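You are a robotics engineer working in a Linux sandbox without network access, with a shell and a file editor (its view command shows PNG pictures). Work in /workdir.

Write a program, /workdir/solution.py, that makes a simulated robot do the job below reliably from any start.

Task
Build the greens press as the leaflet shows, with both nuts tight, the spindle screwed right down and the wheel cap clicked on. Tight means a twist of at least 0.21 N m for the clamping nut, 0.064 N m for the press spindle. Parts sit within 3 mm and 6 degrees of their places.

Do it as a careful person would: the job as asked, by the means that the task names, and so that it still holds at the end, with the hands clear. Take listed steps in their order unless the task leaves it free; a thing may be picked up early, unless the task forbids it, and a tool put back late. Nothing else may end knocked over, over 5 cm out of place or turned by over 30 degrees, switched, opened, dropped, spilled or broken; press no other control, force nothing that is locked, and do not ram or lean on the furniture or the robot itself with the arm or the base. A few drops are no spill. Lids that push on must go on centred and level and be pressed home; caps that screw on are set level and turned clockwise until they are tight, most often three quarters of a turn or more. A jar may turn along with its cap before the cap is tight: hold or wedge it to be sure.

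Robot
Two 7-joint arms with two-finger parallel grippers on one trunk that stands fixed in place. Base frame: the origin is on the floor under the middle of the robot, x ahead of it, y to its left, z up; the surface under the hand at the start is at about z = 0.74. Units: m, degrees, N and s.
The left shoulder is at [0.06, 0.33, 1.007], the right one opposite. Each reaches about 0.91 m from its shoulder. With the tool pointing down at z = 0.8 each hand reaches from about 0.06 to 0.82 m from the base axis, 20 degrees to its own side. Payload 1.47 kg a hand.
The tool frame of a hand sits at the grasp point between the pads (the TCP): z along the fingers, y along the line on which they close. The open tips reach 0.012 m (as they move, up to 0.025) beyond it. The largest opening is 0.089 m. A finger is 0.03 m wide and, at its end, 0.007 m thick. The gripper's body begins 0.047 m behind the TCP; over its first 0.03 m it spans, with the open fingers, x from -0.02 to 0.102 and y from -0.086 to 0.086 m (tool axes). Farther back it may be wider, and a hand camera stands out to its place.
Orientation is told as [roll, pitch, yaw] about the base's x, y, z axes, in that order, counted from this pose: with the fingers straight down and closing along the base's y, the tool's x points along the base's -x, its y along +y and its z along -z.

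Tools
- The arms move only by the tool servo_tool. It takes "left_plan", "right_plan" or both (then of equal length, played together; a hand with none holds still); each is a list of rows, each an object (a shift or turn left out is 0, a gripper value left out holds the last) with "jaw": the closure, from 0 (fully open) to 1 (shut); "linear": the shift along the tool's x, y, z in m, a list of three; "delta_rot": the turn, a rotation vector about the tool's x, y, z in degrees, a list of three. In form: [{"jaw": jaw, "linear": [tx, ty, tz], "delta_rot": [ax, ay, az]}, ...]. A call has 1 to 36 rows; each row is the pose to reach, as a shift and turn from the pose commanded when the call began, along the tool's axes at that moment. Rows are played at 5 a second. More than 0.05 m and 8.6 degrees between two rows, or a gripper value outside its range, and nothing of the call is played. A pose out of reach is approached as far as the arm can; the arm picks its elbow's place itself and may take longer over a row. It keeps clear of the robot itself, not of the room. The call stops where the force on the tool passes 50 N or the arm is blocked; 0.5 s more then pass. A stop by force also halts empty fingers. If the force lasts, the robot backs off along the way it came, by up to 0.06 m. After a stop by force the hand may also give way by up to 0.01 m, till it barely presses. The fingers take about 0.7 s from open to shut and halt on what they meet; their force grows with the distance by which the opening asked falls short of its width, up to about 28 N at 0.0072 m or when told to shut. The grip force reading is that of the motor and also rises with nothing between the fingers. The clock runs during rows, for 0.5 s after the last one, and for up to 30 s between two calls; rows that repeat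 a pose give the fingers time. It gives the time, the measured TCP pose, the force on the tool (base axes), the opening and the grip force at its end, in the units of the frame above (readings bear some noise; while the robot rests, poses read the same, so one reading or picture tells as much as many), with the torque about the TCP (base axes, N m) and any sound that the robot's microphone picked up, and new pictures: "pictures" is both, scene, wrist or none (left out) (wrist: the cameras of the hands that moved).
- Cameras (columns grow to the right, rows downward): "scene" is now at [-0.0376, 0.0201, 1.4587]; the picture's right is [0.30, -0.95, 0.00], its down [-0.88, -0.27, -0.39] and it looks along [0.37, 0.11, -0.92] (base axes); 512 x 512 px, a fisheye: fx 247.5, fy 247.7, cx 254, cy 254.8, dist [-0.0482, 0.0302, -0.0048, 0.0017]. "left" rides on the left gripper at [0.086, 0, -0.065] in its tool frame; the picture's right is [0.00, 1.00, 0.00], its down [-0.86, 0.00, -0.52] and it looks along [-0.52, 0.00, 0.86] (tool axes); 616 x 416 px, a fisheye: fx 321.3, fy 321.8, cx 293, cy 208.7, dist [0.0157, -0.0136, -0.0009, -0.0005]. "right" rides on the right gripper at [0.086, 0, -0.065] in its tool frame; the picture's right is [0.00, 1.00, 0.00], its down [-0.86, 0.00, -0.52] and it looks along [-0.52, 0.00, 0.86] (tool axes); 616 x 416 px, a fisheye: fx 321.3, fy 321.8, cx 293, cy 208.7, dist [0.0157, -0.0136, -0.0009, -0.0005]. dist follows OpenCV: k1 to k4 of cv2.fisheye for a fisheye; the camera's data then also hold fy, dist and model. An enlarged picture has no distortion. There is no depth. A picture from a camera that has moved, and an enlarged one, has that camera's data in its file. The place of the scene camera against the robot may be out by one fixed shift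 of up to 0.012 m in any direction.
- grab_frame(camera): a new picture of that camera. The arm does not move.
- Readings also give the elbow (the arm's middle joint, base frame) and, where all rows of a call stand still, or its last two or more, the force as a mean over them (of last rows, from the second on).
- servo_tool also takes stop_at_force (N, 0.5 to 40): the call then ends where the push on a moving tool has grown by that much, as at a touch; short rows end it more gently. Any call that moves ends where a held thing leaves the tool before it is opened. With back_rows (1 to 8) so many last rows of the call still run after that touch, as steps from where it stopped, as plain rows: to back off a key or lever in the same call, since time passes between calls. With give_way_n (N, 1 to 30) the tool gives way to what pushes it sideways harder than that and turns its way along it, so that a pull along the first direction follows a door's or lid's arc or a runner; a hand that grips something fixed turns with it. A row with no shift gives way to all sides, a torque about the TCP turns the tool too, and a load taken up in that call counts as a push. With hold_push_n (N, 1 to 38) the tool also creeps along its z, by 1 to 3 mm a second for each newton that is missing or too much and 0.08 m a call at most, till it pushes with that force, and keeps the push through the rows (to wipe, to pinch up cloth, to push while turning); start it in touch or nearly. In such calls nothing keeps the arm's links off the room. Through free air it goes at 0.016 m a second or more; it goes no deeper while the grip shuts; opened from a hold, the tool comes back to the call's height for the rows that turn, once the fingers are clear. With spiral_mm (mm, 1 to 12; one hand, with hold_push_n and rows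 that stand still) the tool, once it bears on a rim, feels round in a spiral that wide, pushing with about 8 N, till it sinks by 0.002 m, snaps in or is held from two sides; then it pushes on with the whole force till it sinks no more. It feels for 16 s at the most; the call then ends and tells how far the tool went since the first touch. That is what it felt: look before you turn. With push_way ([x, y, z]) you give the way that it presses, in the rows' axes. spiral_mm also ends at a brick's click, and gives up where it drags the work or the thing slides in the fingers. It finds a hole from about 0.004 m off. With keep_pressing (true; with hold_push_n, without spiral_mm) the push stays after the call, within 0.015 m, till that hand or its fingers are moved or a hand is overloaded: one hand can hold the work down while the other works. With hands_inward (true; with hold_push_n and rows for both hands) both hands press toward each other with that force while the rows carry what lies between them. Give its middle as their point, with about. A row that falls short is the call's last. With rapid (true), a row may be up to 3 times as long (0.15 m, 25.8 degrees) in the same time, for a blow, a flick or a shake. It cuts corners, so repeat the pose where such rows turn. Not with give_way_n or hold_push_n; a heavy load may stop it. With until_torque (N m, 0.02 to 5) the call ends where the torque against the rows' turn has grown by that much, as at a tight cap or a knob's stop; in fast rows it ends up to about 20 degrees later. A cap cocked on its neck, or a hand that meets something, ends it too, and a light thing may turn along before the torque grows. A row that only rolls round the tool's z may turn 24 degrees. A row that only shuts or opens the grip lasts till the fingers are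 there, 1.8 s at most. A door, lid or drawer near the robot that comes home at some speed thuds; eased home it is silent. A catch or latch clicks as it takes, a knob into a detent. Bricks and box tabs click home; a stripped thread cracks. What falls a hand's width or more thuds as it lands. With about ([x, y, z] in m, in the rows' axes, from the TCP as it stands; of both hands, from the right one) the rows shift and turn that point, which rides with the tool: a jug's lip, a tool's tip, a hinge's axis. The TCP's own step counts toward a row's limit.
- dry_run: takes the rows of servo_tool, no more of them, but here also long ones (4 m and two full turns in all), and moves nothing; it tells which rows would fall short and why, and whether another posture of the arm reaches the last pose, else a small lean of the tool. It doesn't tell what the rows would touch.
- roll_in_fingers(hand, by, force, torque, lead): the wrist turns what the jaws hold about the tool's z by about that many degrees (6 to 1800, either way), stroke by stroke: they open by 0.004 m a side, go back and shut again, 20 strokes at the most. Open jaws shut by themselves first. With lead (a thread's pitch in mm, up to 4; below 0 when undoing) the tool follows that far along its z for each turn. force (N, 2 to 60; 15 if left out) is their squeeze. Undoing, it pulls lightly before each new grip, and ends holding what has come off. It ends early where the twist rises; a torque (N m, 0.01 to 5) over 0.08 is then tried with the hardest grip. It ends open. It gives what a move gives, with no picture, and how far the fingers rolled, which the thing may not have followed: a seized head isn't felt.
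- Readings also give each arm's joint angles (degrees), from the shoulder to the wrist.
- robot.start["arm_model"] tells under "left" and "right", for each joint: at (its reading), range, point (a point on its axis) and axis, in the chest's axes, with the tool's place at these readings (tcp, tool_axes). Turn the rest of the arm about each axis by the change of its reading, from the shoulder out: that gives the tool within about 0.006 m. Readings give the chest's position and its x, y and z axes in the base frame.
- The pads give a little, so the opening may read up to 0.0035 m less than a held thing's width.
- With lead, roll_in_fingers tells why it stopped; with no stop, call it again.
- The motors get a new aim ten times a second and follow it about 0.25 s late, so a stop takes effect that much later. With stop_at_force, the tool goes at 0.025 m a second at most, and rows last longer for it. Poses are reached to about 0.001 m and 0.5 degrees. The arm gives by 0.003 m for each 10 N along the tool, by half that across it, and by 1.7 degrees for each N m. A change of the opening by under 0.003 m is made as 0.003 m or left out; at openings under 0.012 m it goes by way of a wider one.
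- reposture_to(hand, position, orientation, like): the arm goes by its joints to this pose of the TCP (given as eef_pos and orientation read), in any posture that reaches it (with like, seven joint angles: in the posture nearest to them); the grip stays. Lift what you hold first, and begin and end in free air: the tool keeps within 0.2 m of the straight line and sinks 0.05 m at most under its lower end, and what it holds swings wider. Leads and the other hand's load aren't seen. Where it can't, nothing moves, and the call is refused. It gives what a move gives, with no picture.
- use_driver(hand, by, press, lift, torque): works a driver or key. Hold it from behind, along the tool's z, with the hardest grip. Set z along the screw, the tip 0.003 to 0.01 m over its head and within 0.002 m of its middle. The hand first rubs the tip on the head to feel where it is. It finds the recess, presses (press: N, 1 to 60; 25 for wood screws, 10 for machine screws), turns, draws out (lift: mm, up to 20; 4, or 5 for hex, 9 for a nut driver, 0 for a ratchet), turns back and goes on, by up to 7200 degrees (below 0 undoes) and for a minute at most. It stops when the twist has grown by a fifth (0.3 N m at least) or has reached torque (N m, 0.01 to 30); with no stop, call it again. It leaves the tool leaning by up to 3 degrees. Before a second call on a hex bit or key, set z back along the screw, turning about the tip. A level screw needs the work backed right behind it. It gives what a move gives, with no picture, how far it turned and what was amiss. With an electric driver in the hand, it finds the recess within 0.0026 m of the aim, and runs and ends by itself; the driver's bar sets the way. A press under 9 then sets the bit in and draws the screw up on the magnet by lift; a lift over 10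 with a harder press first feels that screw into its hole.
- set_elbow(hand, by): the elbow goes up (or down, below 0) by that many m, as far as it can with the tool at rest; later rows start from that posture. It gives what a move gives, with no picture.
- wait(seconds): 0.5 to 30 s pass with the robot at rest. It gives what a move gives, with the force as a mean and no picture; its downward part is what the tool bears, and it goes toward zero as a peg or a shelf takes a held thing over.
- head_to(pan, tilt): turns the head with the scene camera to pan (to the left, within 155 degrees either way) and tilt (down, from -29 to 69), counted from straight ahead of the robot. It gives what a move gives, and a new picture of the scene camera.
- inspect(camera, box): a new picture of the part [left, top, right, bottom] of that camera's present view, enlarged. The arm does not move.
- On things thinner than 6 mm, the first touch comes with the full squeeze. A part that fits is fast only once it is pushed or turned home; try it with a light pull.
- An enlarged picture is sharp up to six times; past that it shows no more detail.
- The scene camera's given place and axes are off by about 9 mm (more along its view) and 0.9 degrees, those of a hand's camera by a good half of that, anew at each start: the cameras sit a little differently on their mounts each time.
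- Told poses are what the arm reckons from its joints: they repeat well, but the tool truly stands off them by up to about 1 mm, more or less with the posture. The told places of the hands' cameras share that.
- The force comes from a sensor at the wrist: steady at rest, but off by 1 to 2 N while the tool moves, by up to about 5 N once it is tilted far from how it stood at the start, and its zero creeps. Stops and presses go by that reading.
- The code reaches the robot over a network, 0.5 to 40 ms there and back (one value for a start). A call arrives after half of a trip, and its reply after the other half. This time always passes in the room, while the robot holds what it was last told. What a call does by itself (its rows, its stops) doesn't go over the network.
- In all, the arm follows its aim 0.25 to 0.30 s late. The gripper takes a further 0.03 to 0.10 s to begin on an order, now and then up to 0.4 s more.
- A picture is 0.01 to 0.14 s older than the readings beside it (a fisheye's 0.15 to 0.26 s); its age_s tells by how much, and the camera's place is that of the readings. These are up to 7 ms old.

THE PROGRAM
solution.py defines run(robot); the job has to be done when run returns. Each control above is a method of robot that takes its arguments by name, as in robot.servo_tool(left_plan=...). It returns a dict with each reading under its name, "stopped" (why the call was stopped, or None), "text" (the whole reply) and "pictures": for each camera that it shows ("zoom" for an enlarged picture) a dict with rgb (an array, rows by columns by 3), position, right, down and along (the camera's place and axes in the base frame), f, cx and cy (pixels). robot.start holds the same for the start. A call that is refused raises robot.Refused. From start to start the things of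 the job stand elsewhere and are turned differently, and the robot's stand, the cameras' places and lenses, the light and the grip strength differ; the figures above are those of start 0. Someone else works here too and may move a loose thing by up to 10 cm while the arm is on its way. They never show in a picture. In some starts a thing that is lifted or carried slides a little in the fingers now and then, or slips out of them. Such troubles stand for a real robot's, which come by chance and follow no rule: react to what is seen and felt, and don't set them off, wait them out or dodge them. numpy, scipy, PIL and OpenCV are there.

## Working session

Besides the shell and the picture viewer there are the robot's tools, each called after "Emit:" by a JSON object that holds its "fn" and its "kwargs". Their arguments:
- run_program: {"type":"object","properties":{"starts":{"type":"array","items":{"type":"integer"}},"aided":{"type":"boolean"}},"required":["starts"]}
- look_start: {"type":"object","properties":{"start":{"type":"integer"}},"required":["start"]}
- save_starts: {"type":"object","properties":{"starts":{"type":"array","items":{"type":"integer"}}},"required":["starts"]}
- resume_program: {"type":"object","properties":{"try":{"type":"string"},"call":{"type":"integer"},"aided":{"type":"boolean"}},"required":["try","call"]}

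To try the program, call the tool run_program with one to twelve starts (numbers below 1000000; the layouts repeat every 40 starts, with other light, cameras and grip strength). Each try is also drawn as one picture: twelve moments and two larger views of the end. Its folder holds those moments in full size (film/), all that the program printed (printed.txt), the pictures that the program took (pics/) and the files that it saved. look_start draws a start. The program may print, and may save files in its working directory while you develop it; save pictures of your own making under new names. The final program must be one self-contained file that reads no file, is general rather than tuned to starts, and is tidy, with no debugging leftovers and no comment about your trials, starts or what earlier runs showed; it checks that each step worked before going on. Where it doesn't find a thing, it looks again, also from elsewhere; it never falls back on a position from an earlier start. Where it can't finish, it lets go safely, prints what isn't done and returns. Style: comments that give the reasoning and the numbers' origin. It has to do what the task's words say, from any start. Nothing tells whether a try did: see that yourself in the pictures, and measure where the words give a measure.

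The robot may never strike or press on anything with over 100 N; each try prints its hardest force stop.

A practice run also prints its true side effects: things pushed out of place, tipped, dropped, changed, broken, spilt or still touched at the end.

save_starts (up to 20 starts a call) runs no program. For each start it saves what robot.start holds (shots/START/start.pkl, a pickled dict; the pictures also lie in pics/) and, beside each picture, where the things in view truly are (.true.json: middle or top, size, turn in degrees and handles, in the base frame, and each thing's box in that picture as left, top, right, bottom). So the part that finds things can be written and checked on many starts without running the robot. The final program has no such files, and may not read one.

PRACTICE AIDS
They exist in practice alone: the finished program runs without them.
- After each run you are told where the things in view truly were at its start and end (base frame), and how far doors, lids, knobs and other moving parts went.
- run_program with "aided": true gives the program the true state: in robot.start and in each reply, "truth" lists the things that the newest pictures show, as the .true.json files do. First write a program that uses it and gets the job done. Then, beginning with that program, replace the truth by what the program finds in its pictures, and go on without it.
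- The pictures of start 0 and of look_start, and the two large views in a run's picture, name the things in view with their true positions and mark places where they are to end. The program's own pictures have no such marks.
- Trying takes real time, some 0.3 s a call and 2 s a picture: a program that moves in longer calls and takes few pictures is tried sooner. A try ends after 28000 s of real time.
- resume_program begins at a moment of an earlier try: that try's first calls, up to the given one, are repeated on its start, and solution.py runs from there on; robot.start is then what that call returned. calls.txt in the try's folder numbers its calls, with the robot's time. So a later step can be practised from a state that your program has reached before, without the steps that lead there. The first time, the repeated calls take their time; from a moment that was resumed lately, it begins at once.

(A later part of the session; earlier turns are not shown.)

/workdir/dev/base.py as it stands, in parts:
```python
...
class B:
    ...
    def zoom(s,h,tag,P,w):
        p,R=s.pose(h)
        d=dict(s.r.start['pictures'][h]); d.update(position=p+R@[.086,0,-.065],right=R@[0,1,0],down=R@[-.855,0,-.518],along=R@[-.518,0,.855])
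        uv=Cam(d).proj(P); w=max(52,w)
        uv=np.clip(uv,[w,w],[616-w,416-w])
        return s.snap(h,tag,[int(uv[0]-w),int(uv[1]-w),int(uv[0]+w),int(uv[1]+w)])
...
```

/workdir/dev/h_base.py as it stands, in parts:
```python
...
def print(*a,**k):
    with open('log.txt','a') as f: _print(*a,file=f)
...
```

View /workdir/start0/pics/000_scene.png

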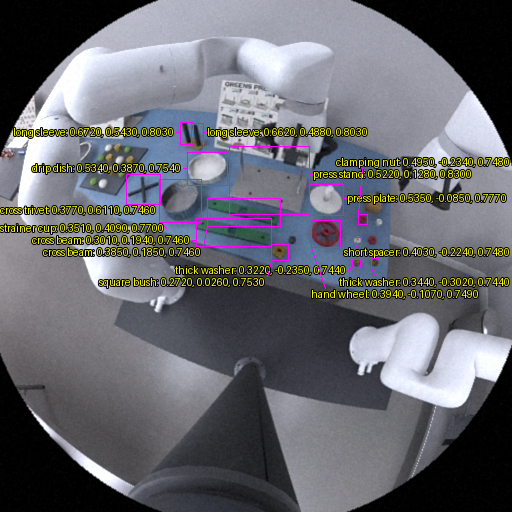

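```bash
cd /workdir; python3 -c "
import cv2,glob
for f in sorted(glob.glob('runs/00[45]_start0/pics/*zoom.png')): print(f,cv2.imread(f).shape)
"
```

```text
runs/004_start0/pics/003_zoom.png (512, 512, 3)
runs/004_start0/pics/004_zoom.png (512, 512, 3)
runs/005_start0/pics/003_zoom.png (616, 616, 3)
runs/005_start0/pics/004_zoom.png (616, 616, 3)
runs/005_start0/pics/005_zoom.png (616, 616, 3)
runs/005_start0/pics/006_zoom.png (616, 616, 3)
runs/005_start0/pics/007_zoom.png (616, 616, 3)
runs/005_start0/pics/008_zoom.png (616, 616, 3)
runs/005_start0/pics/009_zoom.png (616, 616, 3)
```

View /workdir/runs/005_start0/pics/003_zoom.png

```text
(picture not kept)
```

```bash
cd /workdir; for d in runs/022* runs/011_start4[0-3]; do echo $d $(stat -c '%y' $d/solution.py | cut -c12-19) $(ls -tr --time-style=full-iso -l $d | awk '{print $7}' | cut -c1-8 | sed -n '2p;$p'); tail -1 $d/log.txt 2>/dev/null; done; grep -h -E "off|TROUBLE|SLID" runs/022_start63/log.txt | head -30; nproc; free -g
```

```text
runs/022_start63 13:28:00 00:00:00 13:39:51
jmax [ 82.6  53.4  56.2 142.5  36.2 101.3 141.1] calls 219 t 684.498318195343
runs/022_start67 13:28:00 00:00:00 13:35:58
jmax [110.9  64.5  74.3 165.3  54.1 112.5 134.8] calls 220 t 464.2415945529938
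runs/022_start73 13:28:00 00:00:00 13:40:56
jmax [175.2  68.8 167.5 159.9  62.9 116.7 149.6] calls 363 t 759.1507751941681
runs/011_start40 10:22:10 00:00:00 10:22:38
runs/011_start41 10:21:49 00:00:00 10:22:22
runs/011_start42 10:21:49 00:00:00 10:22:21
runs/011_start43 10:22:28 00:00:00 10:22:53
  off [-0.9 -0.5 0.0|0.0 0.0 0.0] [0.6597 0.0859]
TROUBLE the cross trivet isn't where it was
  off [0.4 -0.2 0.0|0.0 0.0 0.0] [0.6601 0.0857]
  off [-0.5 -0.8 0.0|0.0 0.0 0.0] [0.6592 0.0852]
  off [-2.1 -1.5 0.0|0.0 0.0 0.0] [0.6571 0.0836]
  off [-3.2 -0.8 0.0|0.0 0.0 0.0] [0.6453 0.1899]
  off [-0.2 -1.0 0.0|0.0 0.0 0.0] [ 0.6726 -0.0189]
TROUBLE the cross beam sticks -3 mm above its seat
    except Trouble as e: say('TROUBLE',e); w.recover()
2
               total        used        free      shared  buff/cache   available
Mem:               3           0           3           0           0           3
Swap:              0           0           0
```

```bash
cd /workdir; grep -l -i -E "left the|slip|SLID" runs/*/log.txt runs/*/printed.txt 2>/dev/null; grep -h -i -E "left the|slip|SLID" runs/*/log.txt runs/*/printed.txt | cut -c1-330 | sort | uniq | head -40; cat runs/022_start67/log.txt | cut -c1-200 | head -90
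```

```text
runs/028_start73/log.txt
runs/019_start46/printed.txt
    SLID [-1.0 -1.5 0.8|-1.8 1.1 -0.0] 0.51 w31.1
   #158 servo l {} z86.0 F [-0.4, 0.6, -0.7] w 0.0 stopped in row 5 (left hand): the held thing left the tool; the commanded pose is now the measured one 
<run_path>.Trouble: the left hand didn't arrive: stopped in row 5 (left hand): the held thing left the tool; the commanded pose is now the measured one
   #4 set_e l {'by': 0.2} z359.6 F [0.4, -0.2, -0.3] w 0.0888 left SHORT: row 1 [-8.1, -27.5, -23.1, 118.8, -10.6, 86.9, 11.8]
   #6 set_e r {'by': 0.2} z339.9 F [0.1, -0.2, -0.1] w 0.0888 right SHORT: row 1 [33.7, 22.3, -29.3, 80.8, 8.9, 55.8, 4.8]
  cal hand wheel [-0.     -0.002   0.0155 -0.17   -0.136   0.0311] [-1.3 -9.3 0.0|0.0 0.0 -0.3] 0.92
   #27 set_e l {'by': 0.2} z230.1 F [-0.1, -0.3, -0.1] w 0.0888 left SHORT: row 1 [80.2, -12.8, -42.0, 126.4, -9.4, 63.8, -105.2]
  cal hand wheel [ 0.0047 -0.0026  0.0039 -0.004  -0.0837  0.1202] [1.8 -3.2 0.0|0.0 0.0 -0.0] 0.94
   #39 set_e l {'by': 0.2} z109.7 F [0.1, -0.3, -0.2] w 0.0888 left SHORT: row 1 [93.4, 11.6, -54.2, 129.5, 13.4, 44.2, 101.8]
  cal hand wheel [ 0.0014 -0.0008  0.0003 -0.121  -0.5386  1.0686] [-2.2 -2.3 0.0|0.0 0.0 -1.3] 0.97
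   #43 set_e l {'by': 0.2} z359.5 F [0.4, -0.6, 0.0] w 0.0888 left SHORT: row 1 [-13.0, -26.5, -19.7, 118.8, -8.7, 86.5, 9.7]
   #46 set_e r {'by': 0.2} z110.2 F [-0.1, -0.1, 0.0] w 0.0888 right SHORT: row 1 [6.7, 15.5, 39.0, 122.2, -13.2, 46.2, 120.6]
   #49 set_e r {'by': 0.2} z109.2 F [-0.2, -0.1, 0.0] w 0.0888 right SHORT: row 1 [21.1, 19.1, 23.6, 114.6, -10.3, 48.4, 7.6]
  cal hand wheel [-0.0015 -0.0005  0.0004 -0.1443  0.4912 -0.8451] [0.8 1.2 0.0|0.0 0.0 2.3] 0.94
STATE 0 call 52
  o1 locate_stand stand [0.2 0.5 0.0|0.0 0.0 -1.0] 0.84
  o4 locate_stand stand [-1.9 -1.8 0.0|0.0 0.0 -0.9] 0.49
stand [0.5658 0.2274] 84.40994663857025
dish left [ 0. -0. -0.] [-66.  -0.  -0.] True True t152
  o5 sight dish [-2.7 -0.5 0.0|0.0 0.0 0.0] 0.83
  o6 feel_load dish [-0.6 0.8 0.0|-0.0 0.0 -0.0] 0.71
    load [-0.6 0.8 0.0|0.0 0.0 -0.0] 0.7130434782608696 w4.4
  o7 aim_at stand [0.1 0.1 0.0|0.0 0.0 0.0] 0.38
   #69 servo l {'stop_at_force': 5} z42.6 F [0.2, -0.3, 0.3] w 0.004 stopped in row 13 (left hand): FORCE;  
   #72 servo l {'hold_push_n': 8, 'spiral_mm': 4} z42.4 F [-6.2, -1.2, 9.7] w 0.004 the left tool went since the first touch: [-0.0006, 0.006, -0.0002] 
  o8 let_go dish [-0.2 -0.7 0.0|-0.0 0.0 0.0] 0.74
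  off [0.6 4.4 0.0|0.0 0.0 0.0] [0.5665 0.2318]
STATE dish call 78
trivet left [-3. -0. -0.] [-51.  -0.  -0.] True True t200
  o9 sight trivet [-1.1 -0.8 0.0|0.0 0.0 -0.6] 0.54
  o10 feel_load trivet [-1.0 1.8 0.0|-0.0 -0.0 -0.8] 0.70
    load [-1.0 1.8 0.0|0.0 -0.0 -0.8] 0.7043478260869566 w12.0
  o11 aim_at dish [-0.0 -0.9 0.0|0.0 0.0 0.0] 0.69
  o12 let_go trivet [-0.3 -0.2 0.0|0.0 0.0 0.2] 0.67
  off [-0.2 -1.6 0.0|0.0 0.0 0.0] [0.5663 0.2302]
STATE trivet call 92
cup left [15. -0. -0.] [39. -0. -0.] True True t220
  o13 sight cup [-0.6 0.7 0.0|0.0 0.0 0.0] 0.75
  o14 feel_load cup [2.6 -1.3 0.0|-0.0 0.0 0.0] 0.63
    load [0.1 0.3 -1.5|-0.4 -0.4 -0.0] 0.7344632768361582 w3.6
  o15 aim_at dish [1.3 0.8 0.0|0.0 0.0 0.0] 0.89
  o16 let_go cup [0.5 0.3 0.0|-0.0 0.0 0.0] 0.71
  off [2.4 0.5 0.0|0.0 0.0 0.0] [0.5689 0.2323]
STATE cup call 106
plate left [-30.  10.  -0.] [-6. 10. -0.] True True t242
  o17 sight plate [-2.3 -1.1 0.0|0.0 0.0 0.0] 0.88
  o18 feel_load plate [0.0 0.1 0.0|0.0 0.0 -0.0] 0.68
    load [0.1 0.1 -2.5|0.2 0.6 -0.0] 0.9459459459459459 w24.0
  o19 aim_at cup [-1.4 -0.8 0.0|0.0 0.0 0.0] 0.85
  o20 let_go plate [-0.4 0.1 0.0|0.0 -0.0 -0.0] 0.79
  off [-2.0 -0.4 0.0|0.0 0.0 0.0] [0.5669 0.2319]
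STATE plate call 120
s1 left [45. 30. -0.] [-36.  30.  -0.] True True t262
  o21 sight sleeve [-1.6 1.1 0.0|0.0 0.0 -0.0] 0.76
  o22 feel_load sleeve [-0.2 -0.1 0.0|-0.0 -0.0 -0.5] 0.97
    load [-0.2 -0.1 0.0|-0.0 -0.0 -0.5] 0.9703504043126685 w22.0
  o23 aim_at stand [-0.1 1.6 0.0|0.0 0.0 0.0] 0.54
   #130 servo l {'stop_at_force': 5} z265.3 F [-0.4, -0.6, 0.3] w 0.022 stopped in row 16 (left hand): FORCE;  
   #132 servo l {'stop_at_force': 10} z264.8 F [-0.5, -0.7, -0.1] w 0.022 stopped in row 4 (left hand): FORCE;  
   #133 servo l {'hold_push_n': 8, 'spiral_mm': 4} z185.4 F [-3.9, -1.6, 0.8] w 0.022  
  o24 let_go sleeve [-0.4 1.0 0.0|0.0 0.0 -0.0] 0.84
  off [-1.3 1.4 0.0|0.0 0.0 0.0] [0.5748 0.3333]
STATE s1 call 139
s2 left [45. 30. -0.] [ 9. 30. -0.] True True t312
  o25 sight sleeve [-2.0 1.9 0.0|0.0 0.0 -0.0] 0.78
  o26 feel_load sleeve [-1.0 0.2 0.0|0.0 -0.0 -0.1] 0.92
    load [-1.0 0.2 -0.0|0.0 -0.0 -0.1] 0.9210526315789473 w22.0
  o27 aim_at stand [3.9 2.2 0.0|0.0 0.0 0.0] 0.60
   #150 servo l {'stop_at_force': 5} z179.0 F [4.2, -2.8, -1.7] w 0.022 stopped in row 9 (left hand): FORCE;  
  o28 let_go sleeve [-0.0 0.1 0.0|-0.0 0.0 -0.0] 0.73
  off [4.0 1.4 0.0|0.0 0.0 0.0] [0.5597 0.1243]
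STATE s2 call 156
  o29 locate_stand stand [1.4 0.9 0.0|0.0 0.0 0.7] 0.82
  o32 locate_stand stand [-1.9 -1.0 0.0|0.0 0.0 -1.0] 0.55
stand [0.5653 0.2273] 84.14062946583805
beam1 left [-93.  -0.  -0.] [-96.  -0.  -0.] True True t358
  o33 sight beam [-0.7 -0.2 0.0|0.0 0.0 -1.0] 0.98
   #168 set_e l {'by': 0.2} z224.7 F [-0.8, -0.6, -2.8] w 0.04 left SHORT: row 1 [56.8, 13.6, -49.7, 105.9, 11.1, 65.8, -92.2]
  o34 feel_load beam [0.2 -0.3 0.0|-0.0 -0.0 -1.1] 0.95
    load [0.2 -0.3 0.0|-0.0 -0.0 -1.1] 0.9519230769230769 w40.0
   #171 servo l {'stop_at_force': 5} z173.4 F [0.7, 0.0, -1.5] w 0.04 stopped in row 20 (left hand): FORCE;  
   #173 servo l {'stop_at_force': 10} z173.3 F [0.5, 0.0, -1.9] w 0.04 stopped in row 3 (left hand): FORCE;  
   #174 servo l {'hold_push_n': 8, 'spiral_mm': 4} z144.0 F [-0.9, -1.6, -1.4] w 0.04 the left tool went since the first touch: [0.0002, -0.0014, -0.0248] | stopped in row 5 (left hand): it sank and b
  o35 let_go beam [-0.2 -1.2 0.0|-0.0 -0.0 0.6] 0.96
  off [2.1 -1.0 0.0|0.0 0.0 0.0] [0.5674 0.2263]
STATE beam1 call 180
sp1 left [-45.  10.  -0.] [-6. 10. -0.] True True t413
  o36 sight spacer [-1.6 -1.3 0.0|0.0 0.0 0.0] 0.97
   #189 set_e l {'by': 0.2} z235.1 F [-0.5, -0.3, -0.1] w 0.0216 left SHORT: row 1 [71.7, 5.2, -74.0, 116.6, 8.3, 52.2, -12.2]
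  o37 feel_load spacer [-0.3 0.5 0.0|-0.0 0.0 0.0] 0.92
    load [-0.3 0.5 0.0|0.0 0.0 0.0] 0.9230769230769231 w21.6
  o38 aim_at stand [-1.6 1.0 0.0|0.0 0.0 0.0] 0.81
  o39 let_go spacer [-0.1 -0.5 0.0|-0.0 0.0 0.0] 0.92
```

```bash
cd /workdir; for r in 028 029 030 031; do echo "#### $r"; sed -n '/^def brief/,$p' runs/${r}_start73/solution.py | cut -c1-260; done | head -130; grep -h "roll_" runs/029_start73/log.txt runs/031_start73/log.txt | cut -c1-420 | head -12
```

```text
#### 028
def brief(r): return [l for l in r['text'].split('\n') if not l.startswith(('right','left','chest','head'))]
def run(robot):
    robot=Spy(robot); t0=time.time()
    try:
        w,ex=load_state(Workplace,robot,'027_start73','n2'); done={k:w.things[i] for k,i in ex.items()}
        S=done['stand']; L=arm=w.arms[1]; R=w.arms[0]
        def tr(s,name='press spindle'):
            v=arm.close_up(carry(s,SPINDLE.body),25*MM); draw(v,[],'roll')
            return 'z%.1f'%(((arm.pose@arm.grip)[2,3]-TABLE)*1e3),mm(arm.pose@arm.grip,s),arm.force,[[t.get(k) for k in ('centre','yaw','tilt','foot_top_z')] for t in robot.truth if t['name']==name]
        seat=S.pose@standing(0,0,.148)
        part=w.find(SPINDLE)
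        (pick,place),last=w.next_move(part,seat,L,(0,)); arm=pick.arm
        say('stage',place.thing.pose[:3,3],pick.arm.side,last,arm.angles(pick.pose),arm.angles(place.pose)); w.move_part(pick,place)
        say(tr(part.pose))
        (pick,place),last=w.next_move(part,seat,L,(0,)); arm=pick.arm
        w.sight(pick); w.take(pick)
        s=w.aim_at(arm,place.pose@inverse(pick.hold),done['bush'])
        save_state(w,'sp',ex); say('call',robot.n)
        arm.move(shift(z=-15*MM)@s@inverse(arm.grip),2*MM,stop_at_force=4); say(tr(s))
        for i in range(8):
            r=robot.roll_in_fingers(hand=arm.side,by=360 if i<2 else 1800,force=15,torque=.1,lead=4 if i else 3); arm.read(r); say(brief(r),r['left_moment'],r['left_width'])
            say(tr(s))
            if r['stopped']: break
        save_state(w,'sp2',ex); say('call',robot.n)
    except Exception: say(traceback.format_exc())
    pickle.dump(LOOKS,open('looks.pkl','wb'))
#### 029
def brief(r): return [l for l in r['text'].split('\n') if not l.startswith(('right','left','chest','head'))]
def run(robot):
    robot=Spy(robot); t0=time.time()
    try:
        w,ex=load_state(Workplace,robot,'027_start73','n2'); done={k:w.things[i] for k,i in ex.items()}
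        S=done['stand']; L=arm=w.arms[1]; R=w.arms[0]
        def tr(s,name='press spindle'):
            v=arm.close_up(carry(s,SPINDLE.body),25*MM); draw(v,[],'roll')
            return 'z%.1f'%(((arm.pose@arm.grip)[2,3]-TABLE)*1e3),mm(arm.pose@arm.grip,s),arm.force,[[t.get(k) for k in ('centre','yaw','tilt','foot_top_z')] for t in robot.truth if t['name']==name]
        seat=S.pose@standing(0,0,.148)
        part=w.find(SPINDLE); part.pose[2,3]=TABLE
        (pick,place),last=w.next_move(part,seat,L,(0,)); arm=pick.arm
        say('stage',place.thing.pose[:3,3],pick.arm.side,last,arm.angles(pick.pose),arm.angles(place.pose)); w.move_part(pick,place)
        say(tr(part.pose))
        (pick,place),last=w.next_move(part,seat,L,(0,)); arm=pick.arm
        w.sight(pick); w.take(pick)
        s=w.aim_at(arm,place.pose@inverse(pick.hold),done['bush'])
        save_state(w,'sp',ex); say('call',robot.n)
        arm.move(shift(z=-15*MM)@s@inverse(arm.grip),2*MM,stop_at_force=4); say(tr(s))
        for i in range(8):
            r=robot.roll_in_fingers(hand=arm.side,by=360 if i<2 else 1800,force=15,torque=.1,lead=4 if i else 3); arm.read(r); say(brief(r),r['left_moment'],r['left_width'])
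            say(tr(s))
            if r['stopped']: break
        save_state(w,'sp2',ex); say('call',robot.n)
    except Exception: say(traceback.format_exc())
    pickle.dump(LOOKS,open('looks.pkl','wb'))
#### 030
def brief(r): return [l for l in r['text'].split('\n') if not l.startswith(('right','left','chest','head'))]
def run(robot):
    robot=Spy(robot); t0=time.time()
    try:
        w,ex=load_state(Workplace,robot,'029_start73','sp'); done={k:w.things[i] for k,i in ex.items()}
        S=done['stand']; L=arm=w.arms[1]; R=w.arms[0]
        def tr(s):
            v=arm.picture(); draw(v,[],'roll')
            return 'z%.1f'%(((arm.pose@arm.grip)[2,3]-TABLE)*1e3),mm(arm.pose@arm.grip,s),arm.force,[[t.get(k) for k in ('name','centre','yaw','tilt','foot_top_z')] for t in robot.truth if t['name'] in('press spindle','clamping nut')]
        s=arm.pose@arm.grip; s[2,3]=TABLE+.148
        arm.move(shift(z=-40*MM)@s@inverse(arm.grip),2*MM,stop_at_force=4); say(tr(s))
        for i in range(8):
            r=robot.roll_in_fingers(hand=arm.side,by=360 if i<2 else 1800,force=15,torque=.1,lead=3); arm.read(r); say(brief(r),r['left_moment'],r['left_width'])
            say(tr(s))
            if r['stopped']: break
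        save_state(w,'sp2',ex); say('call',robot.n)
    except Exception: say(traceback.format_exc())
    pickle.dump(LOOKS,open('looks.pkl','wb'))
#### 031
def brief(r): return [l for l in r['text'].split('\n') if not l.startswith(('right','left','chest','head'))]
def run(robot):
    robot=Spy(robot); t0=time.time()
    try:
        w,ex=load_state(Workplace,robot,'030_start73','sp2'); done={k:w.things[i] for k,i in ex.items()}
        S=done['stand']; L=arm=w.arms[1]; R=w.arms[0]
        sp=arm.load; arm.load=None; sp.shape=SQUARED_SPINDLE; sp.pose=S.pose@standing(0,0,.112); w.loose.remove(sp)
        grip=arm.pose.copy()
        def look():
            arm.set_jaws(OPEN); arm.move(shift(z=.06)@grip)
            views=[]
            for way,tilt in((0,0),(-100,0)):
                arm.move(hand_pose(sp.pose[:3,3]+(0,0,.125),arm.outward(sp.pose[:3,3])+way,tilt)); views.append(arm.close_up(carry(sp.pose,[(0,0,.045),(0,0,.095)]),20*MM))
            for v in views: v.hidden_by=w.others(sp)
            g=search(views,sp.shape,sp.pose,.004,np.arange(-45,45,3)); sp.pose,su=fit(views,sp.shape,g,[.002,.002,.004,0,0,3],3*MM)
            for v in views: draw(v,[(sp.shape,sp.pose),(BEAM,done['beam2'].pose)],'sp')
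            say('spindle',mm(sp.pose,S.pose),su)
        look()
        arm.move(hand_pose(sp.pose[:3,3]+(0,0,.125),arm.outward(sp.pose[:3,3]))); arm.set_jaws(.048)
        g=hand_pose(sp.pose[:3,3]+(0,0,.077),arm.outward(sp.pose[:3,3])); arm.move(g,.005,stop_at_force=5); arm.set_jaws(0)
        for i in range(10):
            arm.play([g@turn('Z',3*i+3)]*3); say(i,arm.reply['left_moment'],arm.force,arm.width,mm(arm.pose,g))
            if abs(arm.reply['left_moment'][2])>.2: break
        look()
        save_state(w,'sp3',ex); say('call',robot.n)
    except Exception: say(traceback.format_exc())
    pickle.dump(LOOKS,open('looks.pkl','wb'))
   #468 roll_ l {'by': 360, 'force': 15, 'torque': 0.1, 'lead': 3} z210.6 F [0.4, -0.2, -0.6] w 0.0475 fingers rolled: 360.0 | strokes: 4 
   #470 roll_ l {'by': 360, 'force': 15, 'torque': 0.1, 'lead': 4} z213.8 F [1.1, 0.2, -0.3] w 0.0121 fingers rolled: 190.0 | strokes: 2 | stopped: the grip shut on nothing 
```

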